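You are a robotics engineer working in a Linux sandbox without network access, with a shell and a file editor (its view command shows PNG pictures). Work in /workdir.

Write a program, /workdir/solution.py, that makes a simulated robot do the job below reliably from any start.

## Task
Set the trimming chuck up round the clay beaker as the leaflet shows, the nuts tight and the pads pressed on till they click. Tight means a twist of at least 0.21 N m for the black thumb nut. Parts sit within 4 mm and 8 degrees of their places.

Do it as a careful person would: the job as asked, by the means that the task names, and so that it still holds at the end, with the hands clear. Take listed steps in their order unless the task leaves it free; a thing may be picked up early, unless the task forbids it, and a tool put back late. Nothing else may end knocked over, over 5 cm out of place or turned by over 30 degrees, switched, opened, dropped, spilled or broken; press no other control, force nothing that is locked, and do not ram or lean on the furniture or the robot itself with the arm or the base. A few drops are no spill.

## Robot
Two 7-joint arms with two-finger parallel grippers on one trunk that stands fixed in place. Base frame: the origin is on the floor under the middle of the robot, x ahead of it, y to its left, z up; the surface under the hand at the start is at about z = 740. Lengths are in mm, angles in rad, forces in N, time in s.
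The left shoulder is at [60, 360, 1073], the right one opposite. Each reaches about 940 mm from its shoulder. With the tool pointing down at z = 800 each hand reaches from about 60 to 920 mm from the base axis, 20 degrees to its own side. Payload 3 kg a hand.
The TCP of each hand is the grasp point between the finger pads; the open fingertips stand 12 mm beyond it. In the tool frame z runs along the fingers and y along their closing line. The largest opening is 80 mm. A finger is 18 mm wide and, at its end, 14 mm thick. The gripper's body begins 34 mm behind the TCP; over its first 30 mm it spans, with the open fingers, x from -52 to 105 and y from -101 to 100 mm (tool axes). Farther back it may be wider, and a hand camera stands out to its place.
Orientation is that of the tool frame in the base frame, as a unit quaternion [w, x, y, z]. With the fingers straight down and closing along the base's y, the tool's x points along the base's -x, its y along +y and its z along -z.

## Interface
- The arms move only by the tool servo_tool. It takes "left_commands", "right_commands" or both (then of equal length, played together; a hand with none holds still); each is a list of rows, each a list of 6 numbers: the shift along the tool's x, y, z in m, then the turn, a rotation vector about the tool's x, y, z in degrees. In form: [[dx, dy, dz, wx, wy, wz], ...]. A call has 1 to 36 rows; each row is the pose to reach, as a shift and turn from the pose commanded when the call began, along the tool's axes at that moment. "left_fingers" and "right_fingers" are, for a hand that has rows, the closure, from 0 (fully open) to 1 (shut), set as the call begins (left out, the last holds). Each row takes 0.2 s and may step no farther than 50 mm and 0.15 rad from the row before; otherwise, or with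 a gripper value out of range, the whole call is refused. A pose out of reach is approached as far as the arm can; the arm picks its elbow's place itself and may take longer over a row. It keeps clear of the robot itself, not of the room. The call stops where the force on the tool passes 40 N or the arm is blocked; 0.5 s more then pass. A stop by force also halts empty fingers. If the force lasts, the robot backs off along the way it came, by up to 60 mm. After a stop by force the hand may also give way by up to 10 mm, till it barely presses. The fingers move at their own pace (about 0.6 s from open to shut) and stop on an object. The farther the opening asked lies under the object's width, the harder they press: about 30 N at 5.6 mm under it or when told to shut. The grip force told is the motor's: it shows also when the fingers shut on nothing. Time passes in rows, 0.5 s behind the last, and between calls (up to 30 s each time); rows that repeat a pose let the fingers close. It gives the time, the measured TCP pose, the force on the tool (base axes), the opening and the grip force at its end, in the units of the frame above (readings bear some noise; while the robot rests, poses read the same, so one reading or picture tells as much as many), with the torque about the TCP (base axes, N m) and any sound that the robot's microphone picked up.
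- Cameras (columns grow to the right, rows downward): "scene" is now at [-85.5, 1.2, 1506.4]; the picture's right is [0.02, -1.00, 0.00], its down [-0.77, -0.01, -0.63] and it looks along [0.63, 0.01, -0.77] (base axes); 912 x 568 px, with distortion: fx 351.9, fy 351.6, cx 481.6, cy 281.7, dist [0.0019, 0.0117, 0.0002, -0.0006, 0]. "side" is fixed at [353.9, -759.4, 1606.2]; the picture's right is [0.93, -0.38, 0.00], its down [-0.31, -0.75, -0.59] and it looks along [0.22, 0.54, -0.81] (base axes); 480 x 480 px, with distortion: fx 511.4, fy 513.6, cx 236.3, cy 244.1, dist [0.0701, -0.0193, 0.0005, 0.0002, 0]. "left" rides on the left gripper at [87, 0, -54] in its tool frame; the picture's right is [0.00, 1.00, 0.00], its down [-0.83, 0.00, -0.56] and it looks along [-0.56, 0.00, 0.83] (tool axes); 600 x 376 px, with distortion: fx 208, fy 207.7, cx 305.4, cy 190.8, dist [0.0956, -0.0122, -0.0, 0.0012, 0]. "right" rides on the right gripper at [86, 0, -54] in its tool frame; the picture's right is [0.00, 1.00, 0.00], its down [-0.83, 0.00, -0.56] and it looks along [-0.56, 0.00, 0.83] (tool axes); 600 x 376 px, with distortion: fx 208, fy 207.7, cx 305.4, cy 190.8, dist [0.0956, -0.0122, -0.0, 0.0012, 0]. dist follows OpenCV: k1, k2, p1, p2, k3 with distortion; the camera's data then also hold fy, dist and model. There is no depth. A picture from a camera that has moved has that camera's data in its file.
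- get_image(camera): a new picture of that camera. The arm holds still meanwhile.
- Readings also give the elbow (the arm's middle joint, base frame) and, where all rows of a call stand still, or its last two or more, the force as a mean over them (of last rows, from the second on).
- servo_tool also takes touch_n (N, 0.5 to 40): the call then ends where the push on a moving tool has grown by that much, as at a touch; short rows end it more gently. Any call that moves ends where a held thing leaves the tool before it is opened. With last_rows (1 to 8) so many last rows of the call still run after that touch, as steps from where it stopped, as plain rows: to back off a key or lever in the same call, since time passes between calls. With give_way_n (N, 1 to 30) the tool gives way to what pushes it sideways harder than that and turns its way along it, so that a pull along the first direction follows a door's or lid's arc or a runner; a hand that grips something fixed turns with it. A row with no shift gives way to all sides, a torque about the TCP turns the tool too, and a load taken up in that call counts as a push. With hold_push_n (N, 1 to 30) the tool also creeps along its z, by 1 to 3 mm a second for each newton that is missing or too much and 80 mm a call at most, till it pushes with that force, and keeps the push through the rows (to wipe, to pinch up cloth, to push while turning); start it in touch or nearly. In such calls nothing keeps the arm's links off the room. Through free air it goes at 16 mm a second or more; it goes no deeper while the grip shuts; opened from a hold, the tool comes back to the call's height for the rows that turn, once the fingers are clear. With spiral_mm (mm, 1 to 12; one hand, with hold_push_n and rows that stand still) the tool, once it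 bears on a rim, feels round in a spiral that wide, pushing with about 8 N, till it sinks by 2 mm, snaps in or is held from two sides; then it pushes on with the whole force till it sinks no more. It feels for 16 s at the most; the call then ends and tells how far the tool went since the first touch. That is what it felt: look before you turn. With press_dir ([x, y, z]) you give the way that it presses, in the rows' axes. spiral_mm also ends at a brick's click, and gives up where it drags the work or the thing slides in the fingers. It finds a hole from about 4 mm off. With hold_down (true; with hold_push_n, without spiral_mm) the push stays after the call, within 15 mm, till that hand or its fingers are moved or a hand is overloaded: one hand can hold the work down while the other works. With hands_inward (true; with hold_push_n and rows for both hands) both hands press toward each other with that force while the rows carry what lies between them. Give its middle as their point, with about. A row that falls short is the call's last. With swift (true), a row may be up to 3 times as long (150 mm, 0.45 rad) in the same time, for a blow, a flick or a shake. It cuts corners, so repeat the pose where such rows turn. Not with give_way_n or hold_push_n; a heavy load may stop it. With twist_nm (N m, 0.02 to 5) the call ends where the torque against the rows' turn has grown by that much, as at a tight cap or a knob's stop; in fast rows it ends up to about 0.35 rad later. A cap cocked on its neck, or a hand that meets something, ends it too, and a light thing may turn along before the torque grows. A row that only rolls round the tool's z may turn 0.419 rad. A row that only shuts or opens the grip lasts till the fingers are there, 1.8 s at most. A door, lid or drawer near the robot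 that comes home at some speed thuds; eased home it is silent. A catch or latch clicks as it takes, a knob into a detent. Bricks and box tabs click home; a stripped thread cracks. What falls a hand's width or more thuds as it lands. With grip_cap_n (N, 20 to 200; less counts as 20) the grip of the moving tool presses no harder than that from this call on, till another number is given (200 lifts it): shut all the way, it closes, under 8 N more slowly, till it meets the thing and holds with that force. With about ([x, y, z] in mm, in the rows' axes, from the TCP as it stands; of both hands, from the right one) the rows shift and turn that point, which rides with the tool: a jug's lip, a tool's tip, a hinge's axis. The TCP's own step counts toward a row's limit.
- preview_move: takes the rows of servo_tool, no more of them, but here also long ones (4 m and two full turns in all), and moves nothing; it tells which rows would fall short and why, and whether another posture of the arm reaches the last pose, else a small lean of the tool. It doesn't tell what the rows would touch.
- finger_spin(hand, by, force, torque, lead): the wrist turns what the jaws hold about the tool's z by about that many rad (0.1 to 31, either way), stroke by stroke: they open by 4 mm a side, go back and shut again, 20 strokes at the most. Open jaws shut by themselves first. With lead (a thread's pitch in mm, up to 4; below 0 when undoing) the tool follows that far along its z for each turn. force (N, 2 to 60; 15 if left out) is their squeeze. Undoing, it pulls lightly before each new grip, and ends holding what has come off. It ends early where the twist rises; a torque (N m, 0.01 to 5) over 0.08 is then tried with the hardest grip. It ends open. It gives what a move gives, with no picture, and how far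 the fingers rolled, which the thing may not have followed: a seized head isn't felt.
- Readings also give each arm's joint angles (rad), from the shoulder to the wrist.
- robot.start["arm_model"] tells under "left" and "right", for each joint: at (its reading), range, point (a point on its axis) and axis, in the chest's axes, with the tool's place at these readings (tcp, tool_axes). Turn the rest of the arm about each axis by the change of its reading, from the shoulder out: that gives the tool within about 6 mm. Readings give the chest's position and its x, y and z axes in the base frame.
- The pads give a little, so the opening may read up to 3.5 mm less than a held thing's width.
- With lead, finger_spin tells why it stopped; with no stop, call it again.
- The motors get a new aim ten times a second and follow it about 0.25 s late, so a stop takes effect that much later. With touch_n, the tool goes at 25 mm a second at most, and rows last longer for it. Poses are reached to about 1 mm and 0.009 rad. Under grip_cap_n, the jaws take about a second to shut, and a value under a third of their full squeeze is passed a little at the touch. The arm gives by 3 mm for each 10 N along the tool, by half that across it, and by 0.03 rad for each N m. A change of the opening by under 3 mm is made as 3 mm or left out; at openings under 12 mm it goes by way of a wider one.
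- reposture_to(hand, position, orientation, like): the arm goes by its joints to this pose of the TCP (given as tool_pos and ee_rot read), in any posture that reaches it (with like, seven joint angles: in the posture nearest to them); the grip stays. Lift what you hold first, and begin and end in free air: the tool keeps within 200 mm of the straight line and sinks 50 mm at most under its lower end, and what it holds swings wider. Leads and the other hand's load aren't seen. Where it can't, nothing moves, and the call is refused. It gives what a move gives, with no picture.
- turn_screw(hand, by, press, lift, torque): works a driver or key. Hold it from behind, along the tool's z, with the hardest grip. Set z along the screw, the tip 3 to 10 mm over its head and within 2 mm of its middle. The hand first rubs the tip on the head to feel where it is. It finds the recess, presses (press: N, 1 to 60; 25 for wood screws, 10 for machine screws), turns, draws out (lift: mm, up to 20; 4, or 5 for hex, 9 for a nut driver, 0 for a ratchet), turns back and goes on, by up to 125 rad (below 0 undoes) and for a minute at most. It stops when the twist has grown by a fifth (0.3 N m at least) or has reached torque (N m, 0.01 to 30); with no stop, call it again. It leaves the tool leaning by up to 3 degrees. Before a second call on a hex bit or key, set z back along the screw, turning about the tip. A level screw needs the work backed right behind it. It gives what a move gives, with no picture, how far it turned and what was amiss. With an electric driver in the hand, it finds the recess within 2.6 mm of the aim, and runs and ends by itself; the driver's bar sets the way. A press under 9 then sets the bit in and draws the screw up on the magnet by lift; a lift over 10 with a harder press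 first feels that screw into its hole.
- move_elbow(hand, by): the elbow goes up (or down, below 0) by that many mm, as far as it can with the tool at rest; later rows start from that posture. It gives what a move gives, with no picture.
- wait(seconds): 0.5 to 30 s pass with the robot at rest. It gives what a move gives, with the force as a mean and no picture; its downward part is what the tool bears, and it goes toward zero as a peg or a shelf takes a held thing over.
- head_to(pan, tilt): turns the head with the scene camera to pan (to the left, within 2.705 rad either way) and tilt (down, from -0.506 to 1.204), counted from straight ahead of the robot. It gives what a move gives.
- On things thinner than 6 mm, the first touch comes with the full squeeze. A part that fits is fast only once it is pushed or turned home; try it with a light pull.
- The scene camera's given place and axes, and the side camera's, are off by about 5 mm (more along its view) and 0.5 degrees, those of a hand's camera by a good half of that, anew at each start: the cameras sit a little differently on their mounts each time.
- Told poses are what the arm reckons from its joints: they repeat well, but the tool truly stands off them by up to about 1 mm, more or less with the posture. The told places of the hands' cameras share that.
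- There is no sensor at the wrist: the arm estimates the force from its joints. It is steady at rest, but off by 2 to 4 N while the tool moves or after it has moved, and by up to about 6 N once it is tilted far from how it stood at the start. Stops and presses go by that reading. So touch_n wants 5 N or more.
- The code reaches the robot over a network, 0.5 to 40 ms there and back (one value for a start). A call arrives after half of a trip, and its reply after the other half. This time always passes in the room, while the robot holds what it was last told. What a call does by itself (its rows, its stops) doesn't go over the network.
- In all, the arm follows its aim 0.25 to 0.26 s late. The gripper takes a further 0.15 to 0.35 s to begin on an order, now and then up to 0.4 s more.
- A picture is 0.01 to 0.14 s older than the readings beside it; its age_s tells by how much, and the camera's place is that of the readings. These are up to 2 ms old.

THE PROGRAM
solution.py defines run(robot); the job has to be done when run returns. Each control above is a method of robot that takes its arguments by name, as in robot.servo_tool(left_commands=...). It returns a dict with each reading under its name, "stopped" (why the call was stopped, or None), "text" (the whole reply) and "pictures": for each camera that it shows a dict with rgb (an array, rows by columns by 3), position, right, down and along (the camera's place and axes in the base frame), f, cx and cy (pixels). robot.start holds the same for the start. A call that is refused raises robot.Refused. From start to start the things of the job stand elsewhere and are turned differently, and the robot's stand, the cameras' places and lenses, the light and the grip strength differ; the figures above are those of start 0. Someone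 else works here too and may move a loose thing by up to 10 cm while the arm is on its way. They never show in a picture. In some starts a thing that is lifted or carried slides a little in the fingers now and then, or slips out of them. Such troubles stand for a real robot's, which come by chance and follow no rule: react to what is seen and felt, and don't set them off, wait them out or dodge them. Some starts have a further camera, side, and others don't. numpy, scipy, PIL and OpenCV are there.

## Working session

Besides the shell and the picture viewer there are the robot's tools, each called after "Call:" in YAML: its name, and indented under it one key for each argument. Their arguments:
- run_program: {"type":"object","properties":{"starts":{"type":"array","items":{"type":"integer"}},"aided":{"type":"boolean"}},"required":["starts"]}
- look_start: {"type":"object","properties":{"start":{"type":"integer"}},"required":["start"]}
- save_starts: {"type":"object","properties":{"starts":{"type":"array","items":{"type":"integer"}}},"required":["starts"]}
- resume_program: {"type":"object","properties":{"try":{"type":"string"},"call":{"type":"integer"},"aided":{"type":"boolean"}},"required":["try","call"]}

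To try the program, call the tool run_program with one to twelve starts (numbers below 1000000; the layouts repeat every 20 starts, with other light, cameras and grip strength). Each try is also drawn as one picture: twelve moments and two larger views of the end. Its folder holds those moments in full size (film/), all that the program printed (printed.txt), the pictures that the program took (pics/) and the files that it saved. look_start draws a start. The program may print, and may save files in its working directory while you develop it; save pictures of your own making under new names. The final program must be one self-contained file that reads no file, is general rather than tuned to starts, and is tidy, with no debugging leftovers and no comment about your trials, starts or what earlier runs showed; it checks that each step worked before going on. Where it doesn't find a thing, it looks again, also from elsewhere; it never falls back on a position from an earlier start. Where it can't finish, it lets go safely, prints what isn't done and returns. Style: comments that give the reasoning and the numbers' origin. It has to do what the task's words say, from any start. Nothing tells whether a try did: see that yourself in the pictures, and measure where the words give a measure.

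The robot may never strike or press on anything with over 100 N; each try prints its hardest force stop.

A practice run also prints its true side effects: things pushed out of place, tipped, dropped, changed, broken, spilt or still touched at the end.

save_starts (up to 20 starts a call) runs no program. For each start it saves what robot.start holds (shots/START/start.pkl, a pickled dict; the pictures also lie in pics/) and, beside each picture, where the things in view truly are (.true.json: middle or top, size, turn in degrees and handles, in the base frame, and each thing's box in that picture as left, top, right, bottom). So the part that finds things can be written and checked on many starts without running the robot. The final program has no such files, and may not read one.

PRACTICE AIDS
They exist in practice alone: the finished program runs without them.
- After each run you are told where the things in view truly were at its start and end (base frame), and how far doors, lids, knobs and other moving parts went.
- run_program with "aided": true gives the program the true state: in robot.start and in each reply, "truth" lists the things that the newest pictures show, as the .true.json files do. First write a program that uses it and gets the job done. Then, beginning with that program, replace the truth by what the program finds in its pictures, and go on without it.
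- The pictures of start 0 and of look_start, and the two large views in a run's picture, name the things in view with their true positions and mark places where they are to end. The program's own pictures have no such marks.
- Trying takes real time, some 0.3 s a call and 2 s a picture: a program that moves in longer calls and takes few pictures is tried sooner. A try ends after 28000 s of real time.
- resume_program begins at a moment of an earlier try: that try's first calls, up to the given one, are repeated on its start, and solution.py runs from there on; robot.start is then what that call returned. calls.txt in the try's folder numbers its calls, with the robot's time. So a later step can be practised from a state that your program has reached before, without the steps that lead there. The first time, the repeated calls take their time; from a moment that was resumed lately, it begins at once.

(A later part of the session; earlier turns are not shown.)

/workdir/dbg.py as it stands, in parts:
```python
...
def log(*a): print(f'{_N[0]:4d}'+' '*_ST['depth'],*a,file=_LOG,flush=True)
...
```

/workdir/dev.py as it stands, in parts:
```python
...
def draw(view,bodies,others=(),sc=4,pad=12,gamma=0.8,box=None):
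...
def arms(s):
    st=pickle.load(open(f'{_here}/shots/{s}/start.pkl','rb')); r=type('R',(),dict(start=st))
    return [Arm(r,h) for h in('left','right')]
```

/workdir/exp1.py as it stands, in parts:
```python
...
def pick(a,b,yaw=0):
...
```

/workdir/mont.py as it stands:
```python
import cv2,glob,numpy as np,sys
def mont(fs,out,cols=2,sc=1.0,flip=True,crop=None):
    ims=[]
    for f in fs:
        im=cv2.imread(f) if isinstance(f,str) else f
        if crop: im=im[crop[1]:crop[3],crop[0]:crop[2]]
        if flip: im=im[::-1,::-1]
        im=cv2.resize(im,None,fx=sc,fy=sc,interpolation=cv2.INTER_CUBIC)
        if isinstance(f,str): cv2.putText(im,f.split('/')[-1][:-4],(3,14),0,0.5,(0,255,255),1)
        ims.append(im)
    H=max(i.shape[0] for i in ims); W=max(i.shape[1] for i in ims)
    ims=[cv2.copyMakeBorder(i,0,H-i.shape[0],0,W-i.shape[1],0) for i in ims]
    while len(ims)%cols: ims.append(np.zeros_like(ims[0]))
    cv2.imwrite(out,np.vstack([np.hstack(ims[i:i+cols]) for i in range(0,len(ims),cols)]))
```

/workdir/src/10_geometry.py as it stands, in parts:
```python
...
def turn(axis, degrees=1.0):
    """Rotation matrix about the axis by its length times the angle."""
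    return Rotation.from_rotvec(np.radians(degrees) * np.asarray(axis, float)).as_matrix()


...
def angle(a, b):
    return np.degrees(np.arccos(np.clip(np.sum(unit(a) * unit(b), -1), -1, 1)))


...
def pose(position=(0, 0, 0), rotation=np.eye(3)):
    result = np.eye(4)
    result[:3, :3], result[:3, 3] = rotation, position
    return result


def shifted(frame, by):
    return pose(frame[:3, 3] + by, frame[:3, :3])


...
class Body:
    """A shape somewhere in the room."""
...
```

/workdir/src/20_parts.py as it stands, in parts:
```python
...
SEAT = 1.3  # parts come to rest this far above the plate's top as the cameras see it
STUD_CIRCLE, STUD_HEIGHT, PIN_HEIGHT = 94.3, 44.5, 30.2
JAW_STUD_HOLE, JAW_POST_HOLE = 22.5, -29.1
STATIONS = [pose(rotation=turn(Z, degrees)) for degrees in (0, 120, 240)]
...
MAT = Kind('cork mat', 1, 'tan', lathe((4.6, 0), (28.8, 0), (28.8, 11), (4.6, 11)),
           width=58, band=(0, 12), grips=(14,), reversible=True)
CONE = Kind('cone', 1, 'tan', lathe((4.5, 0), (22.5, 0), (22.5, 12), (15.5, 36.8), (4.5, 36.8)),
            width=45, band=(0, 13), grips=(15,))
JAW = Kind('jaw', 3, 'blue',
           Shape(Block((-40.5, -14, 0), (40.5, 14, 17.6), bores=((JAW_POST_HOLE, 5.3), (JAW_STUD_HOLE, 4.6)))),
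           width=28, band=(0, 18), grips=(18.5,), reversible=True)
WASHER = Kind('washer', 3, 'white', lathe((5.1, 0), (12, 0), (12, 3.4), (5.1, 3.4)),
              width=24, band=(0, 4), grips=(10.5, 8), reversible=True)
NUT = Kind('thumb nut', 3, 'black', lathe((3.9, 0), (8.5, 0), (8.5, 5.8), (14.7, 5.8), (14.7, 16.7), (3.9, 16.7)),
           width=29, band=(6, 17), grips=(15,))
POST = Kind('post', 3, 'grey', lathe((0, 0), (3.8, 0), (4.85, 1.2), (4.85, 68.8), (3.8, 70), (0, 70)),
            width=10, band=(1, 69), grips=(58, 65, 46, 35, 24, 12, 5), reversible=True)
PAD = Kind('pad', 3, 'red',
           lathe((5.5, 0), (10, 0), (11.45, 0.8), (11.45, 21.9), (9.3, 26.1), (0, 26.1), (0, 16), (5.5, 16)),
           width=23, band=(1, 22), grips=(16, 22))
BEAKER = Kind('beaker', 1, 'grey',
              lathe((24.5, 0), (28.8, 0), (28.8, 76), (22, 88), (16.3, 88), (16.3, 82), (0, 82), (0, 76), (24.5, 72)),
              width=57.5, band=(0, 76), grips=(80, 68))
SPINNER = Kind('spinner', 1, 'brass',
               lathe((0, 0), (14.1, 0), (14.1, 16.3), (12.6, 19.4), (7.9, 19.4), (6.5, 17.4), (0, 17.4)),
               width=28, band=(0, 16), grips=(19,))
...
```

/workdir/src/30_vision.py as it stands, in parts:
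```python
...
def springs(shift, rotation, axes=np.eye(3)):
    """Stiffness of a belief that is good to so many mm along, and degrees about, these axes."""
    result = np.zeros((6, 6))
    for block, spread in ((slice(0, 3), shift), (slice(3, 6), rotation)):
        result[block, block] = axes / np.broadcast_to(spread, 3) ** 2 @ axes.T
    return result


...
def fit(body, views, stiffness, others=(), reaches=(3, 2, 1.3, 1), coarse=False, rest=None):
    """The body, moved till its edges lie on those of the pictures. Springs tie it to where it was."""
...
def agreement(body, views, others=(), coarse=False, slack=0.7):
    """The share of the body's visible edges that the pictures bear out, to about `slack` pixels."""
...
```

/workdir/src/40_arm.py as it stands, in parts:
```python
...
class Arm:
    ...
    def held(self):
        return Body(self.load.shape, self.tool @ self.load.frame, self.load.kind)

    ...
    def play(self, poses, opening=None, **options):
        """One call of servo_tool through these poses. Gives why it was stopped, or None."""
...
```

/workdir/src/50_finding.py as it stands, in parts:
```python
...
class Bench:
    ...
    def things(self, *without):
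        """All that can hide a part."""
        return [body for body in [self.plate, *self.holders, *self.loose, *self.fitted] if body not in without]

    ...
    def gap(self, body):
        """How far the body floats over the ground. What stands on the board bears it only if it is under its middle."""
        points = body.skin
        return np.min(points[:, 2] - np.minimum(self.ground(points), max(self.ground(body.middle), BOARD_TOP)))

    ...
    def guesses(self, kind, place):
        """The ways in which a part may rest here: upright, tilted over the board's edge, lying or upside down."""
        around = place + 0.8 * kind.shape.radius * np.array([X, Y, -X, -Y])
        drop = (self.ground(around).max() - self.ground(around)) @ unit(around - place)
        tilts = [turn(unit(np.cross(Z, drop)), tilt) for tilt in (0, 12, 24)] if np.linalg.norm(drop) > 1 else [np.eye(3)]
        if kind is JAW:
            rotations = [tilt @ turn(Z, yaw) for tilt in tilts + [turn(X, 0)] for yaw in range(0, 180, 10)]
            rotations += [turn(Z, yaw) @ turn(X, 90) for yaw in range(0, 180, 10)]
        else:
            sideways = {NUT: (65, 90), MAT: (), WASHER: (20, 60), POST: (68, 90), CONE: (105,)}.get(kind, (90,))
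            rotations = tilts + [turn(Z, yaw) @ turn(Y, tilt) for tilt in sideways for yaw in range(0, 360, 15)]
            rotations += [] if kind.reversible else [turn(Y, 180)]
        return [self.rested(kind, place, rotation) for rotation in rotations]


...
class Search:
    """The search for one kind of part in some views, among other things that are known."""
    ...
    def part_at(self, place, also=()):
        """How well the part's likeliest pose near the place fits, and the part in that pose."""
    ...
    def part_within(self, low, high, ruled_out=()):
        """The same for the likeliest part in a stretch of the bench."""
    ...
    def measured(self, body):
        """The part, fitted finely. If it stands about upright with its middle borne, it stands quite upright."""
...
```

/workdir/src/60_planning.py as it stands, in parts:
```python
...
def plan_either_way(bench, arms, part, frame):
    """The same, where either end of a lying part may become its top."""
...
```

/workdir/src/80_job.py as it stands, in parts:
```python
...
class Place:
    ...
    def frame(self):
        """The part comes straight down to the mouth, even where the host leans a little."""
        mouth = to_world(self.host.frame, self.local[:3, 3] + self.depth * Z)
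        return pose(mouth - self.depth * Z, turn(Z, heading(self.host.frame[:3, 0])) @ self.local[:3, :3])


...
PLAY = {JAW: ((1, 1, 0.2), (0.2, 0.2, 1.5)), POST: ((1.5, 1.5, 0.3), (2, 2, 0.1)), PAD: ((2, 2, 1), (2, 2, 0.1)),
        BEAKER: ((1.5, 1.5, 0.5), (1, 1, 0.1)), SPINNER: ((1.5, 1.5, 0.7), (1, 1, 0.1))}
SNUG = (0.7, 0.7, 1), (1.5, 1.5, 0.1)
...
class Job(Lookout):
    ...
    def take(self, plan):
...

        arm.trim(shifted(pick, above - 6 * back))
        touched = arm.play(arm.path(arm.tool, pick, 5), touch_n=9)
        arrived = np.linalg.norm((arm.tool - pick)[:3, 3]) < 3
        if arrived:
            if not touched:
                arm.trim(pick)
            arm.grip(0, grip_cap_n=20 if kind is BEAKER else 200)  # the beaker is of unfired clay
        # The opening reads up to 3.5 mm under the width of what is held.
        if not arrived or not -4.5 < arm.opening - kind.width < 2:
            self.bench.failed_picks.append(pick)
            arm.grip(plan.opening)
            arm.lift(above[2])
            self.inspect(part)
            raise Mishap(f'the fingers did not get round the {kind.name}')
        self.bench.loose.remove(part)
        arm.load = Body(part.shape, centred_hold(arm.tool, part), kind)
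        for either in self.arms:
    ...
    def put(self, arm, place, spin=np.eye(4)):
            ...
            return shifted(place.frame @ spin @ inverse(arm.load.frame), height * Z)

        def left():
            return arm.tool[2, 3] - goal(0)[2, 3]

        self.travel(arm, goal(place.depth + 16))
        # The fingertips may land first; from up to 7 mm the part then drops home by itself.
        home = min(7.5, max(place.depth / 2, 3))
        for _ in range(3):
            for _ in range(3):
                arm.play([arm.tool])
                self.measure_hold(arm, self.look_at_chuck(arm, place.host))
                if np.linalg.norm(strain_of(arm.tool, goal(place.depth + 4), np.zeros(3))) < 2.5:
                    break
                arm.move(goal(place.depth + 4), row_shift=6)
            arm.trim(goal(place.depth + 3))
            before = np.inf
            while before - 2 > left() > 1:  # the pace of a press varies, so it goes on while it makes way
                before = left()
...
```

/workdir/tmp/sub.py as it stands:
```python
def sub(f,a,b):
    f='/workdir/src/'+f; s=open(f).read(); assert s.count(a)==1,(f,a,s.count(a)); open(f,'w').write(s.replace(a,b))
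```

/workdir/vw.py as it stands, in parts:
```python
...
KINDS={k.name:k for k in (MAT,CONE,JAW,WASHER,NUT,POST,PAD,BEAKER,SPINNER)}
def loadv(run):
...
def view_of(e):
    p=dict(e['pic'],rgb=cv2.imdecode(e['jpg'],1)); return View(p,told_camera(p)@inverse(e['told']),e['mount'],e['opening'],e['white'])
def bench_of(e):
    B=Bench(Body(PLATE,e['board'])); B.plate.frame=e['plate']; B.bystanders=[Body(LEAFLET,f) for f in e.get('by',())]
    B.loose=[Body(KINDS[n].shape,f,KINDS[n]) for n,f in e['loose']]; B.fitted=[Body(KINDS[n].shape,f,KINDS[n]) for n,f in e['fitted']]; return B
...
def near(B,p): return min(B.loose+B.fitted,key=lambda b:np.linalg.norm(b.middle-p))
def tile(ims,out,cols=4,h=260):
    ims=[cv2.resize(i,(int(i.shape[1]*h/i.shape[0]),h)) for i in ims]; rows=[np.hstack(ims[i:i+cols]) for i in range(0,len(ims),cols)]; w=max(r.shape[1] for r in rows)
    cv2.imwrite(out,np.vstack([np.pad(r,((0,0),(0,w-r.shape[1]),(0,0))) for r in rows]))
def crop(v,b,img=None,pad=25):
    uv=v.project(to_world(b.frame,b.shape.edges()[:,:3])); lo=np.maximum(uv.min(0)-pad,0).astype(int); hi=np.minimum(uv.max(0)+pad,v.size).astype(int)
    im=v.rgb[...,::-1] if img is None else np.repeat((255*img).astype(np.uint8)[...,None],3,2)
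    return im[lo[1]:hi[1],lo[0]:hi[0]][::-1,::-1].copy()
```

```bash
cd /workdir && awk '$1>=200 && $1<=345' runs/024_start59/log.txt | grep -v "\. servo" | cut -c1-170; cat dev.py | head -60
```

```text
 201   . wait r 0 t297 [ 380.2 -578.4 1050.7] F [-0.6  0.4  1.3] Tz0.20 w79.8 y-0.11 {'seconds': 1.5} 
 201   !! Mishap('the cork mat slipped out of the fingers')
 201  !! Mishap('the cork mat slipped out of the fingers')
 201 > take_stock
 204  . pic 53 left
 207  . pic 54 left
 210  . pic 55 left
 214  . pic 56 right
 217  . pic 57 right
 220  . pic 58 right
 220  > inspect cork mat[661.2  90.3 788.6] t8 0.43
 225   . pic 59 left
 228   . pic 60 left
 228   = 0.43 cork mat[661.2  90.3 788.6] t8
 231  . pic 61 left
 234  . pic 62 left
 238  . pic 63 right
 241  . pic 64 right
 241  > inspect cork mat[663.6  92.9 787.7] t4 0.43
 246   . pic 65 left
 249   . pic 66 left
 249   = 0.42 cork mat[663.6  92.9 787.7] t4
 253  . pic 67 left
 256  . pic 68 left
 259  . pic 69 left
 261  . move_ l 0 t373 [ 380.2  581.1 1050.1] F [ 0.1 -0.5  0.5] Tz-0.25 w80.0 y-0.23 {'hand': 'left', 'by': 200} 
 264  . pic 70 right
 267  . pic 71 right
 267  > inspect cork mat[666.8 100.4 788.5] t4 0.39
 272   . pic 72 left
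 275   . pic 73 left
 275   = 0.44 cork mat[665.1  87.8 787.5] t0
 275 > move_toward cork mat@[665.1  75.2 782. ]
 275  > take left cork mat at [665.1  87.8 787.5] cost 2.6 lean 5 b 5 open 70 to [665.1  75.2 782. ]
 279   . pic 74 left
 279   last look 0.46 cork mat[665.4  87.4 787.5] t0
 285   > inspect cork mat[665.4  87.4 787.5] t0
 289    . pic 75 left
 292    . pic 76 left
 292    = 0.48 cork mat[653.8  91.9 787.5] t0
 292   !! Mishap('the fingers did not get round the cork mat')
 292  !! Mishap('the fingers did not get round the cork mat')
 292 > take_stock
 292 > move_toward cork mat@[665.1  75.2 782. ]
 292  > take right cork mat at [653.8  91.9 787.5] cost 3.5 lean 5 b 5 open 70 to [665.1  75.2 782. ]
 299   . pic 77 right
 299   last look 0.22 cork mat[654.   92.1 787.5] t0
 299   > inspect cork mat[653.8  91.9 787.5] t0
 306    . pic 78 left
 309    . pic 79 left
 309    = 0.49 cork mat[650.2  89.8 787.5] t0
 309   !! Mishap('the cork mat is not where it was')
 309  !! Mishap('the cork mat is not where it was')
 309 > take_stock
 309 > move_toward cork mat@[665.1  75.2 782. ]
 309  > take left cork mat at [650.2  89.8 787.5] cost 3.4 lean 15 b 15 open 70 to [665.1  75.2 782. ]
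 313   . pic 80 left
 313   last look 0.52 cork mat[648.7  89.7 787.5] t0
 319   > inspect cork mat[648.7  89.7 787.5] t0
 323    . pic 81 left
 326    . pic 82 left
 326    = 0.85 cork mat[682.8 101.1 787.5] t0
 326   !! Mishap('the fingers did not get round the cork mat')
 326  !! Mishap('the fingers did not get round the cork mat')
 326 > take_stock
 326 > move_toward cork mat@[665.1  75.2 782. ]
 326  > take left cork mat at [682.8 101.1 787.5] cost 2.6 lean 5 b 5 open 70 to [665.1  75.2 782. ]
 331   . pic 83 left
 331   last look 0.68 cork mat[683.5 101.9 787.5] t0
 336  > put left cork mat@[665.1  75.2 782. ] 
 341   . pic 84 left
 341   chuck plate [-0.4  0.7 -0.2  0.   0.  -0.3] a0.32
 341   hold [-1.4 -0.1 -1.5  0.2 -7.7  0. ] a0.56 
 344   . pic 85 left
 344   chuck plate [-0.8  0.1  0.2 -0.   0.2 -0.2] a0.39
 344   hold [ 0.7  0.  -0.4  0.2  0.7  0. ] a0.66 
import glob,pickle,sys,time
import numpy as np
np.set_printoptions(precision=2,suppress=True,linewidth=160)
import os
_here=os.path.dirname(os.path.abspath(__file__))
for _f in sorted(glob.glob(_here+'/'+os.environ.get('SRC','src')+'/*.py')): exec(compile(open(_f).read(),_f,'exec'))
from mont import mont
def load(s): return pickle.load(open(f'{_here}/data/{s}.pkl','rb'))
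def qpose(p,q): return pose(p,Rotation.from_quat([q[1],q[2],q[3],q[0]]).as_matrix())
def draw(view,bodies,others=(),sc=4,pad=12,gamma=0.8,box=None):
    uvs=[view.project(to_world(b.frame,b.shape.edges()[view.visible_edges(b,others),:3])) for b in bodies]
    a=np.vstack(uvs)
    if len(a)==0: a=view.centre[None]
    lo=np.maximum(a.min(0)-pad,0).astype(int); hi=np.minimum(a.max(0)+pad,view.size).astype(int)
    if box is not None: lo,hi=np.array(box[:2]),np.array(box[2:])
    im=(255*(view.rgb[lo[1]:hi[1],lo[0]:hi[0],::-1]/255)**gamma).astype(np.uint8)
    if sc<0: sc=-sc/max(hi-lo)
    im=cv2.resize(im,None,fx=sc,fy=sc,interpolation=cv2.INTER_CUBIC)
    for uv in uvs:
        for p in (uv-lo+0.5)*sc-0.5: cv2.circle(im,tuple(np.round(p*8).astype(int)),5,(0,255,0),-1,cv2.LINE_AA,3)
    return im[::-1,::-1].copy()
class FakeRobot:
    def __init__(s,d): s.start=dict(d['start']); s.start['pictures']={}
def setup(s,h):
    d=load(s); L=[e for e in d['log'] if e['cam']==h]
    ms=[inverse(qpose(e['pos'],e['rot']))@told_camera(e['pic']) for e in L]
    M=pose(np.mean([m[:3,3] for m in ms],0),Rotation.from_matrix([m[:3,:3] for m in ms]).mean().as_matrix())
    V=[]
    for e in L:
        v=View(e['pic'],told_camera(e['pic'])@inverse(M),M,e['opening']); v.tag=e['tag']; v.extra=e['extra']; V.append(v)
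    return d,V,M
MO=pickle.load(open(_here+'/data/mounts.pkl','rb'))
def views(s,h):
    d,V,M=setup(s,h)
    for v in V: v.frame=v.tool@MO[s,h][0]
    return d,V
def arms(s):
    st=pickle.load(open(f'{_here}/shots/{s}/start.pkl','rb')); r=type('R',(),dict(start=st))
    return [Arm(r,h) for h in('left','right')]
```

```bash
cd /workdir && export OMP_NUM_THREADS=1 OPENBLAS_NUM_THREADS=1 && cat > tmp/m1.py <<'E'
from vw import *
E=loadv('024_start59')
ims=[]
for n in (225,228,289,292,306,309,323,326):
    e=E[n]; v=view_of(e); B=bench_of(e); b=near(B,(661,90,788))
    ims.append(crop(v,b,pad=45))
tile(ims,'tmp/m1.png',4,260)
E
PYTHONPATH=. python tmp/m1.py
```

```text
Traceback (most recent call last):
  File "/workdir/tmp/m1.py", line 1, in <module>
    from vw import *
  File "/workdir/vw.py", line 1, in <module>
    from dev import *
  File "/workdir/dev.py", line 6, in <module>
    for _f in sorted(glob.glob(_here+'/'+os.environ.get('SRC','src')+'/*.py')): exec(compile(open(_f).read(),_f,'exec'))
                                                                                ~~~~^^^^^^^^^^^^^^^^^^^^^^^^^^^^^^^^^^^^
  File "/workdir/src/10_geometry.py", line 5, in <module>
    import cv2
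ModuleNotFoundError: No module named 'cv2'
```

View /workdir/tmp/m1.png

```text
The path /workdir/tmp/m1.png does not exist. Please provide a valid path.
```

```bash
cd /workdir && echo $PYTHONPATH; export OMP_NUM_THREADS=1 OPENBLAS_NUM_THREADS=1; cat > py <<'E'
#!/bin/bash
export OMP_NUM_THREADS=1 OPENBLAS_NUM_THREADS=1 PYTHONPATH=/workdir:/workdir/tmp:$PYTHONPATH
cd /workdir; exec python "$@"
E
chmod +x py; ./py tmp/m1.py
```

```text
(no output)
```

View /workdir/tmp/m1.png

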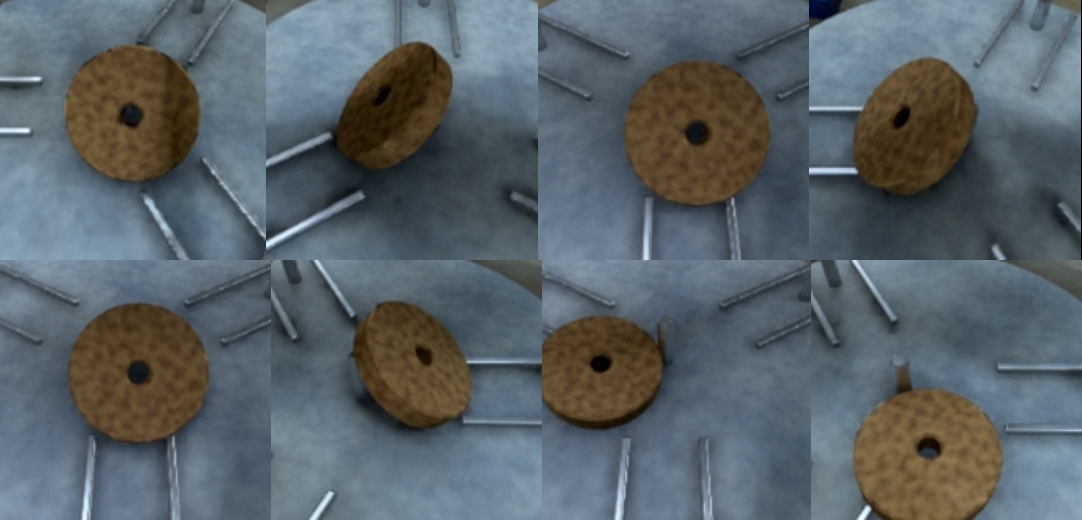

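```bash
cd /workdir && cp -r src keep/src7 && cat > tmp/ed1.py <<'E'
from sub import sub
sub('50_finding.py','''        """The ways in which a part may rest here: upright, tilted over the board's edge, lying or upside down."""''',
'''        """The ways in which a part may rest here: upright, tilted over the board's edge, leaning, lying or upside down."""''')
sub('50_finding.py','''            rotations += [turn(Z, yaw) @ turn(X, 90) for yaw in range(0, 180, 10)]
''','''            rotations += [turn(Z, yaw) @ turn(lean) for lean in (90 * X, 25 * Y, -25 * Y) for yaw in range(0, 180, 10)]
''')
sub('50_finding.py','MAT: (), WASHER','MAT: (25, 50), WASHER')
sub('80_job.py','''        # The opening reads up to 3.5 mm under the width of what is held.
        if not arrived or not -4.5 < arm.opening - kind.width < 2:''','''        # The opening reads up to 3.5 mm under the width of what is held, and rubber gives 3 mm more.
        if not arrived or not -2 < kind.width - arm.opening < (7.5 if kind is PAD else 4.5):''')
sub('80_job.py','''        for _ in range(3):
            for _ in range(3):
                arm.play([arm.tool])''','''        for _ in range(5):
            for _ in range(3):
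                arm.play([arm.tool])''')
E
./py tmp/ed1.py; cat > tmp/m2.py <<'E'
from vw import *
E=loadv('024_start59')
V=[view_of(E[n]) for n in (204,207,210,214,217,220)]; B=bench_of(E[220])
t=time.time()
low, high = B.board[:2, 3] + (-225, -520), B.board[:2, 3] + (200, 560)
s,p=Search(B,MAT,V,B.things()).part_within(low,high); print(s,p.middle,angle(p.axis,Z),time.time()-t)
ims=[]
for ns in ((225,228),(289,292),(306,309)):
    V=[view_of(E[n]) for n in ns]; S=Search(B,MAT,V,B.things())
    s,q=S.part_at(p.middle,also=[p]); q=S.measured(q); print(s,q.middle,angle(q.axis,Z),B.gap(q),time.time()-t)
    ims+=[draw(v,[q],sc=-260) for v in V]
tile(ims,'tmp/m2.png',6,200)
B.loose.append(q); A=arms(19)
pl=plan_either_way(B,A,q,B.plate.frame@pose(SEAT*Z)); print(pl and (pl.cost,pl.arm.side,angle(pl.pick[:3,2],-Z)),time.time()-t)
E
./py tmp/m2.py
```

```text
0.810245066119356 [661.36  94.78 804.63] 42.45002184388799 0.7962777614593506
0.810982090149809 [661.08  94.94 804.56] 44.11531043651904 -1.4343536177034366 1.256629228591919
0.825885395019972 [650.21  94.82 802.43] 36.33403287405038 -1.0490480336388828 1.737205982208252
0.8206555847904469 [650.08  94.88 802.44] 36.55577981330179 -1.122999289447307 2.2180862426757812
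(np.float64(3.1401695825367693), 'left', np.float64(17.898664816354948)) 5.475681781768799
```

View /workdir/tmp/m2.png

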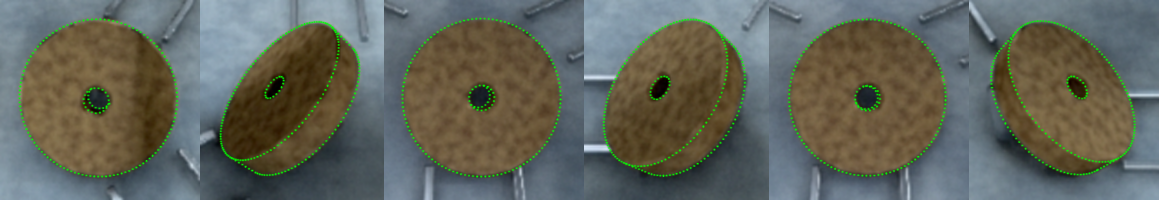

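```bash
cd /workdir && ls runs | tr '\n' ' '; cat > tmp/c1.py <<'E'
from vw import *
import re
def conf(kind,frame,depth,view,others):
    st=springs(*PLAY.get(kind,SNUG))
    bodies=[fit(Body(kind.shape,shifted(frame,h*Z),kind),[view],st,others) for h in np.arange(0,depth+4,3.5)]
    sc=[agreement(b,[view],others)-0.08*(i>0) for i,b in enumerate(bodies)]
    i=int(np.argmax(sc)); return sc[i],i,sc[0]
R=collections.defaultdict(list)
for run in ('024_start40','024_start41','024_start47','024_start52','024_start53','024_start58'):
    E=loadv(run); L=open(f'runs/{run}/log.txt').read().split('\n')
    for l in L:
        m=re.match(r'\s*(\d+)\s+> confirm \w+ ([a-z ]+)@\[(.*?)\]',l)
        if not m: continue
        n=int(m.group(1))+2; kind=KINDS[m.group(2)]; p=np.array(m.group(3).split(),float)
        if n not in E: continue
        later=[k for k in E if k>n]
        if not later: continue
        v=view_of(E[n]); B=bench_of(E[later[0]]); part=B.fitted[-1]
        depth={MAT:29,CONE:17,JAW:43,WASHER:25,NUT:14,POST:18,PAD:15,BEAKER:68,SPINNER:6}
        R[kind.name,'present'].append(conf(kind,pose(p,part.frame[:3,:3]),depth[kind],v,B.things(part)))
        f=part.frame
        for k,fr in {MAT:[(CONE,f@pose(12*Z))]+[(JAW,B.plate.frame@s@pose((STUD_CIRCLE-JAW_STUD_HOLE,0,SEAT))) for s in STATIONS],JAW:[(WASHER,f@pose((JAW_STUD_HOLE,0,18))),(POST,f@pose((JAW_POST_HOLE,0,0)))],WASHER:[(NUT,f@pose(11*Z))],POST:[(PAD,f@pose(55*Z))],PAD:[(BEAKER,B.plate.frame@pose(13.3*Z))],BEAKER:[(SPINNER,f@pose(82*Z))]}.get(kind,[]):
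            R[k.name,'absent'].append(conf(k,fr,depth[k],v,B.things()))
for k in sorted(R):
    a=np.array(R[k]); print(k,len(a),'best',np.percentile(a[:,0],[0,25,50,75,100]),'idx>0',(a[:,1]>0).sum(),'s0 max',a[:,2].max().round(2))
E
time ./py tmp/c1.py
```

```text
002_start1 003_start0 004_start0 005_start6 006_start0 006_start1 007_start10 007_start2 007_start3 007_start4 007_start5 007_start6 007_start7 007_start8 007_start9 008_start11 008_start12 008_start13 008_start14 008_start15 008_start16 008_start17 008_start18 008_start19 009_start5 010_start5 011_start5 012_start5 013_start14 014_start14 015_start0 015_start1 015_start12 015_start13 015_start17 015_start19 015_start6 015_start7 016_start6 017_start6 018_start22 018_start23 018_start24 018_start25 018_start26 018_start28 018_start29 018_start30 018_start31 018_start35 018_start36 018_start38 019_start23 020_start23 021_start23 022_start23 023_start23 023_start28 023_start29 023_start38 024_start40 024_start41 024_start43 024_start47 024_start48 024_start49 024_start52 024_start53 024_start54 024_start57 024_start58 024_start59 ('beaker', 'absent') 18 best [0.16 0.21 0.22 0.24 0.45] idx>0 3 s0 max 0.27
('beaker', 'present') 6 best [0.6  0.64 0.64 0.65 0.65] idx>0 0 s0 max 0.65
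('cone', 'absent') 6 best [0.08 0.09 0.11 0.12 0.12] idx>0 0 s0 max 0.12
('cone', 'present') 6 best [0.56 0.59 0.67 0.67 0.7 ] idx>0 0 s0 max 0.7
('cork mat', 'present') 6 best [0.74 0.76 0.77 0.78 0.78] idx>0 0 s0 max 0.78
('jaw', 'absent') 18 best [0.09 0.13 0.16 0.17 0.3 ] idx>0 10 s0 max 0.3
('jaw', 'present') 18 best [0.78 0.82 0.85 0.87 0.88] idx>0 0 s0 max 0.88
('pad', 'absent') 18 best [0.08 0.13 0.15 0.17 0.21] idx>0 0 s0 max 0.21
('pad', 'present') 18 best [0.56 0.63 0.65 0.67 0.73] idx>0 0 s0 max 0.73
('post', 'absent') 18 best [0.03 0.1  0.14 0.17 0.22] idx>0 5 s0 max 0.22
('post', 'present') 18 best [0.51 0.55 0.57 0.6  0.68] idx>0 0 s0 max 0.68
('spinner', 'absent') 6 best [0.07 0.11 0.2  0.21 0.23] idx>0 0 s0 max 0.23
('thumb nut', 'absent') 18 best [0.11 0.14 0.16 0.19 0.24] idx>0 5 s0 max 0.24
('thumb nut', 'present') 18 best [0.65 0.67 0.7  0.73 0.78] idx>0 0 s0 max 0.78
('washer', 'absent') 18 best [0.14 0.17 0.17 0.18 0.2 ] idx>0 12 s0 max 0.2
('washer', 'present') 18 best [0.53 0.68 0.71 0.73 0.78] idx>0 0 s0 max 0.78
real	1m1.080s
user	1m0.776s
sys	0m0.260s
```

```bash
cd /workdir && cat > tmp/c2.py <<'E'
import re,glob,collections,numpy as np
R=collections.defaultdict(list)
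for f in glob.glob('runs/0[12]*/log.txt'):
    for l in open(f):
        m=re.match(r'\s*\d+\s+= ([a-z ]+)\[.*? (0\.\d+)@',l)
        if m: R[m.group(1)].append(float(m.group(2)))
for k,v in R.items(): print(k,len(v),sorted(v)[:6])
E
./py tmp/c2.py; cat tmp/e7.py; grep -h "left the tool" runs/0*/log.txt | cut -c1-150
```

```text
cork mat 32 [0.73, 0.73, 0.73, 0.74, 0.75, 0.75]
cone 32 [0.49, 0.49, 0.52, 0.53, 0.54, 0.55]
jaw 96 [0.69, 0.72, 0.73, 0.74, 0.74, 0.75]
washer 96 [0.54, 0.6, 0.61, 0.61, 0.61, 0.62]
thumb nut 96 [0.25, 0.61, 0.64, 0.64, 0.64, 0.65]
post 90 [0.45, 0.48, 0.5, 0.51, 0.51, 0.51]
pad 84 [0.55, 0.56, 0.56, 0.56, 0.58, 0.59]
beaker 26 [0.52, 0.54, 0.58, 0.59, 0.59, 0.6]
spinner 26 [0.51, 0.52, 0.55, 0.55, 0.55, 0.57]


def _drops(robot,seed):
    rng=np.random.default_rng(seed); job=Job(robot); job.get_bearings(); B=job.bench
    for kind,r,z in [(POST,42.7,0)]*3+[(WASHER,94.3,18)]*3+[(PAD,42.7,55)]*2+[(SPINNER,0,94),(NUT,94.3,29)]:
        done=_ST.setdefault('done',[]); frame=B.plate.frame@STATIONS[rng.integers(3)]@pose((r,0,SEAT+z))
        plans=[p for b in B.loose if b.kind is kind and (p:=plan_fitting(B,job.arms,b,frame))]
        try:
            plan=min(plans,key=lambda p:p.cost); job.take(plan); a=plan.arm
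            goal=plan.frame@inverse(a.load.frame); t=rng.uniform(0.05,0.8); tool=a.tool.copy(); tool[:3,3]+=t*(goal-a.tool)[:3,3]
            low=to_world(a.tool,a.skin(a.opening))[:,2].min(); tool[2,3]=a.tool[2,3]+856-low
            job.travel(a,tool); a.load=None; a.grip(kind.width+15); robot.wait(seconds=2); log('DROP',kind.name,tool[:3,3])
        except (Mishap,ValueError) as e: log('skip',e)
    for shift in ((0,0,0),(70,-70,0)): log('SURVEY'); job.survey(shift)
    tr=robot.get_image(camera='scene')['truth']
    for t in tr:
        k={'post':POST,'sher':WASHER}.get(t['name'][-4:])
        if k and t['centre'][2]>735:
            log('TRUE',t['name'],t['centre'],t['tilt'],t['yaw'])
            try: [job.look_from(a,tool) for a,tool in plan_looks(B,job.arms,B.rested(k,np.array(t['centre']),np.eye(3)))]
            except Mishap as e: log('skip',e)
def run(robot): _drops(_Robot(robot),int(abs(robot.start['left_tool_pos'][0])*10))
 554   . servo r 6 t889 [ 472.3 -165.6  874.3] F [ 2.4 -2.2 -0.9] Tz0.20 w0.0 y15.66  ['heard: thud', 'stopped in row 5 (right hand): the held thing l
 203   . servo l 6 t294 [668.8  67.8 872.7] F [-0.5  0.9  0.3] Tz0.07 w0.0 y-110.68  ['heard: thud', 'stopped in row 4 (left hand): the held thing lef
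 227   . servo l 4 t330 [658.3 150.7 873.8] F [-0.8  0.6 -0.4] Tz-0.33 w33.8 y-20.95  ['stopped in row 4 (left hand): the held thing left the tool; th
 227   !! Mishap('stopped in row 4 (left hand): the held thing left the tool; the commanded pose is now the measured one')
 227  !! Mishap('stopped in row 4 (left hand): the held thing left the tool; the commanded pose is now the measured one')
 277   . servo l 4 t410 [780.1 313.7 877.2] F [ 1.1 -0.5 -2.8] Tz0.12 w0.0 y-9.19  ['stopped in row 4 (left hand): the held thing left the tool; the c
 284   . servo l 8 t399 [640.4 191.8 877.3] F [-0.4  0.1 -1.8] Tz0.22 w0.0 y-163.90  ['heard: thud', 'stopped in row 3 (left hand): the held thing lef
 734   . servo r 4 t1156 [ 448.3 -462.   858.7] F [ 2.4  0.6 -0.7] Tz-0.18 w0.0 y74.93  ['stopped in row 4 (right hand): the held thing left the tool;
 261   . servo l 4 t383 [665.2 397.1 876.8] F [-0.3  0.7  2.7] Tz0.19 w0.0 y-111.81  ['stopped in row 4 (left hand): the held thing left the tool; the
 325   . servo l 4 t476 [613.2 256.3 876.1] F [1.3 1.2 1. ] Tz0.02 w0.0 y-180.00  ['stopped in row 4 (left hand): the held thing left the tool; the co
 890   . servo r 5 t1532 [ 655.3 -225.7  836.6] F [ 0.4 -0.6  0.2] Tz0.03 w0.0 y59.59  ['stopped in row 5 (right hand): the held thing left the tool; 
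1117   . servo r 5 t1811 [339.  300.6 853.1] F [ 1.4 -1.1  0.5] Tz-0.15 w44.5 y74.89  ['stopped in row 5 (right hand): the held thing left the tool; t
 973   . servo r 6 t1614 [461.   36.8 869.8] F [ 0.7  1.5 -0.1] Tz0.13 w0.0 y-239.84  ['stopped in row 4 (right hand): the held thing left the tool; t
 296   . servo l 18 t432 [556.5 209.1 885.9] F [-1.3  1.  -0.9] Tz0.10 w0.0 y39.17  ['heard: thud', 'stopped in row 5 (left hand): the held thing left
 385   . servo r 5 t562 [ 630.3 -243.   800.3] F [-0.5 -0.7 -0.6] Tz0.12 w0.0 y29.91  ['stopped in row 5 (right hand): the held thing left the tool; t
 200   . servo l 6 t295 [663.7  74.5 882.9] F [-0.3  1.4 -0.6] Tz-0.25 w0.0 y3.09  ['stopped in row 6 (left hand): the held thing left the tool; the c
 469   . servo l 4 t704 [521.  235.1 800. ] F [ 0.2  0.9 -0.5] Tz-0.46 w0.0 y0.01  ['stopped in row 1 (left hand): the held thing left the tool; the c
 617   . servo l 4 t968 [590.5 -79.7 878.8] F [-0.1  0.6  0.6] Tz-0.29 w0.0 y-134.97  ['stopped in row 4 (left hand): the held thing left the tool; th
1270   . servo l 5 t2038 [543.6 -98.7 799.8] F [-2.  -1.4 -0.9] Tz-0.41 w0.0 y14.95  ['stopped in row 1 (left hand): the held thing left the tool; the
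```

```bash
cd /workdir && grep -n "= thumb nut.* 0.25@" runs/0*/log.txt | cut -c1-200
```

```text
runs/014_start14/log.txt:875: 686   = thumb nut[568.4 106.2 819.3] t0 0.72@811 0.72@812 0.22@818 0.25@822
runs/015_start0/log.txt:605: 454   = thumb nut[659.6 -74.4 819. ] t0 0.71@811 0.25@814 0.22@818 0.18@822
runs/015_start0/log.txt:732: 564   = thumb nut[519.5   7.  819.7] t1 0.70@811 0.63@812 0.18@819 0.25@822
runs/015_start1/log.txt:771: 605   = thumb nut[665.1 107.  819.8] t1 0.74@811 0.69@813 0.23@818 0.25@822
runs/015_start1/log.txt:907: 724   = thumb nut[666.4 -55.1 820.4] t1 0.68@812 0.28@816 0.25@819 0.21@822
runs/015_start12/log.txt:581: 432   = thumb nut[609.4 -25.7 819.6] t1 0.71@811 0.68@812 0.22@818 0.25@822
runs/015_start12/log.txt:941: 749   = thumb nut[469.2  56.6 820.1] t0 0.73@812 0.71@812 0.22@819 0.25@822
runs/015_start7/log.txt:618: 456   = thumb nut[807.8 -75.2 819.8] t1 0.74@811 0.69@812 0.24@818 0.25@823
runs/018_start23/log.txt:720: 554   = thumb nut[618.5 106.1 819.3] t1 0.73@811 0.66@812 0.27@818 0.25@821
runs/018_start26/log.txt:1111: 897   = thumb nut[668.   56.3 819.1] t0 0.25@811 0.24@815 0.25@817 0.13@821
runs/018_start31/log.txt:936: 742   = thumb nut[568.3 156.4 819.2] t0 0.75@811 0.65@812 0.25@818 0.31@822
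runs/018_start35/log.txt:985: 785   = thumb nut[568.6   6.7 819.5] t0 0.73@811 0.61@813 0.40@817 0.25@822
runs/024_start41/log.txt:766: 592   = thumb nut[668.5 -55.6 820. ] t0 0.64@812 0.55@813 0.25@818 0.19@822
runs/024_start43/log.txt:581: 432   = thumb nut[759.4  25.2 819.6] t1 0.71@811 0.69@812 0.26@818 0.25@822
runs/024_start49/log.txt:779: 613   = thumb nut[467.7 106.8 820. ] t0 0.75@812 0.74@813 0.20@818 0.25@822
runs/024_start52/log.txt:884: 701   = thumb nut[469.   55.7 819.4] t0 0.69@811 0.63@812 0.25@818 0.30@822
runs/024_start54/log.txt:792: 609   = thumb nut[567.5 -55.5 819.6] t0 0.72@811 0.71@812 0.26@818 0.25@822
runs/024_start57/log.txt:576: 427   = thumb nut[809.9 -25.4 820.6] t1 0.77@812 0.26@815 0.25@819 0.31@823
```

```bash
cd /workdir && awk '$1>=872 && $1<=905' runs/018_start26/log.txt | cut -c1-170; ls runs/018_start26; grep strokes runs/018_start26/log.txt
```

```text
 872    . servo r 2 t1378 [ 570.4 -185.5  822.3] F [-1.1 -2.9 -2.2] Tz-0.10 w80.0 y-210.27  
 873    . pic 112 right
 873    = 0.57 thumb nut[ 569.5 -183.1  755. ] t1
 873 > move_toward thumb nut@[665.2  56.1 811.3]
 873  > take right thumb nut at [ 569.5 -183.1  755. ] cost 2.7 lean 1 b 0 open 35 to [665.2  56.1 811.3]
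 874   . servo r 8 t1382 [ 569.8 -182.   807. ] F [-0.1 -2.9 -2. ] Tz-0.02 w35.1 y-269.84 {'right_fingers': 0.56} 
 875   . servo r 1 t1383 [ 568.8 -183.6  787.4] F [-1.5 -2.  -2.5] Tz-0.03 w35.1 y-269.68  
 876   . servo r 2 t1384 [ 569.1 -184.1  787.3] F [-0.9 -1.9 -2.7] Tz-0.03 w35.1 y-269.68  
 877   . pic 113 right
 877   last look 0.52 thumb nut[ 569.6 -183.1  755. ] t1
 878   . servo r 2 t1385 [ 570.  -183.4  781.7] F [-1.5 -1.9 -1.9] Tz-0.07 w35.1 y-269.68  
 879   . servo r 4 t1386 [ 569.6 -183.1  765.3] F [ 0.1 -2.9 -2.2] Tz-0.13 w35.1 y89.92 {'touch_n': 9} 
 880   . servo r 2 t1387 [ 569.6 -183.1  765.5] F [ 0.1 -2.8 -2.1] Tz-0.13 w35.1 y89.92  
 881   . servo r 1 t1388 [ 569.6 -183.1  765.5] F [ 0.  -2.9 -2.1] Tz-0.14 w28.4 y89.92 {'grip_cap_n': 200, 'right_fingers': 1.0} 
 882   . servo r 5 t1390 [ 569.7 -183.2  792. ] F [-1.5 -1.3 -1.8] Tz-0.23 w28.4 y89.92  
 882  > put right thumb nut@[665.2  56.1 811.3] 
 883   . servo r 4 t1391 [ 569.6 -183.8  871. ] F [-0.1 -3.2 -2. ] Tz-0.16 w28.4 y89.92  
 884   . servo r 7 t1393 [665.4  55.9 872.9] F [-2.3 -2.5 -2.9] Tz-0.05 w28.4 y-269.19  
 885   . servo r 1 t1394 [665.4  56.4 861.1] F [-0.7 -2.5 -1.4] Tz-0.06 w28.4 y-269.19  
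 886   . servo r 1 t1395 [665.3  56.4 860.8] F [-1.3 -2.9 -1.6] Tz-0.10 w28.4 y-269.19  
 887   . pic 114 right
 887   chuck plate [ 0.7 -0.7  0.1  0.  -0.  -0.1] a0.56
 887   hold [-0.1 -0.   0.4 -0.  -0.1 -0. ] a0.51 
 888   . servo r 3 t1396 [665.4  54.7 848.5] F [-1.4 -3.9 -2.4] Tz0.09 w28.4 y-269.19  
 889   . servo r 1 t1397 [665.4  54.7 848.7] F [-1.3 -4.  -2.5] Tz0.09 w28.4 y-269.19  
 890   . pic 115 right
 890   chuck plate [-0.1  0.   0.2  0.  -0.  -0. ] a0.59
 890   hold [-0.1 -0.   0.1 -0.  -0.  -0. ] a0.48 
 891   . servo r 2 t1398 [666.4  55.6 847.1] F [-1.1 -2.5 -1.8] Tz-0.06 w28.4 y-269.19  
 892   . servo r 15 t1402 [667.9  56.1 824.6] F [-1.4 -2.4  6.6] Tz-0.07 w28.1 y-269.11 {'hold_push_n': 7} 
 893   . servo r 1 t1404 [667.9  56.1 824.6] F [-1.3 -1.7 -2.9] Tz-0.10 w37.1 y-269.03 {'right_fingers': 0.54} 
 894   . servo r 6 t1406 [666.2  55.1 848.2] F [-2.1 -3.4 -2.7] Tz-0.07 w37.1 y-269.03  
 895   . servo r 2 t1406 [666.3  55.1 854.7] F [-0.6 -2.3 -1.4] Tz-0.33 w37.1 y-269.03  
 895  > confirm right thumb nut@[666.   55.5 811.6]
 896   . servo r 2 t1408 [666.3  55.1 854.6] F [-0.6 -2.4 -1.4] Tz-0.34 w53.9 y-269.03 {'right_fingers': 0.32} 
 897   . pic 116 right
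 897   chuck plate [ 0.1  0.2 -0.5 -0.   0.  -0.9] a0.58
 897   = thumb nut[668.   56.3 819.1] t0 0.25@811 0.24@815 0.25@817 0.13@821
 897  = thumb nut[668.   56.3 819.1] t0
 897 > tighten thumb nut[668.   56.3 819.1] t0 thumb nut@[667.4  56.4 811.1]
 898  . servo r 1 t1409 [665.8  54.6 863.9] F [-2.3 -1.8 -3. ] Tz-0.05 w53.9 y-269.03  
 899  . servo r 18 t1413 [ 399.2 -549.  1040.2] F [-1.8 -2.9 -2.7] Tz-0.22 w53.9 y4.81  
 900  . servo r 1 t1414 [ 379.7 -579.1 1050.1] F [-1.6 -2.1 -1.2] Tz-0.17 w53.9 y0.00  
 901  . servo l 16 t1418 [666.9  54.8 871.1] F [ 2.2  0.1 -0.9] Tz0.05 w39.1 y8.38 {'left_fingers': 0.51} 
 902  . servo l 1 t1420 [667.4  58.6 852.9] F [2.8 1.9 0.2] Tz0.21 w39.1 y8.38  
 903  . servo l 1 t1420 [667.4  58.6 852.8] F [2.8 1.9 0.2] Tz0.21 w39.1 y8.38  
 904  . pic 117 left
 904  chuck plate [ 0.   0.5 -0.3  0.  -0.   0.1] a0.59
 905  . servo l 7 t1422 [667.3  56.4 821.9] F [1.6 0.5 0.3] Tz0.22 w39.1 y8.38 {'touch_n': 9} 
calls.txt
film.png
log.txt
printed.txt
solution.py
 661 strokes -------S--------------SSS nut z 804.0
 818 strokes S-----------SS nut z 804.6
1031 strokes -S--------S--S nut z 809.9
1082 strokes SSS nut z 803.4
```

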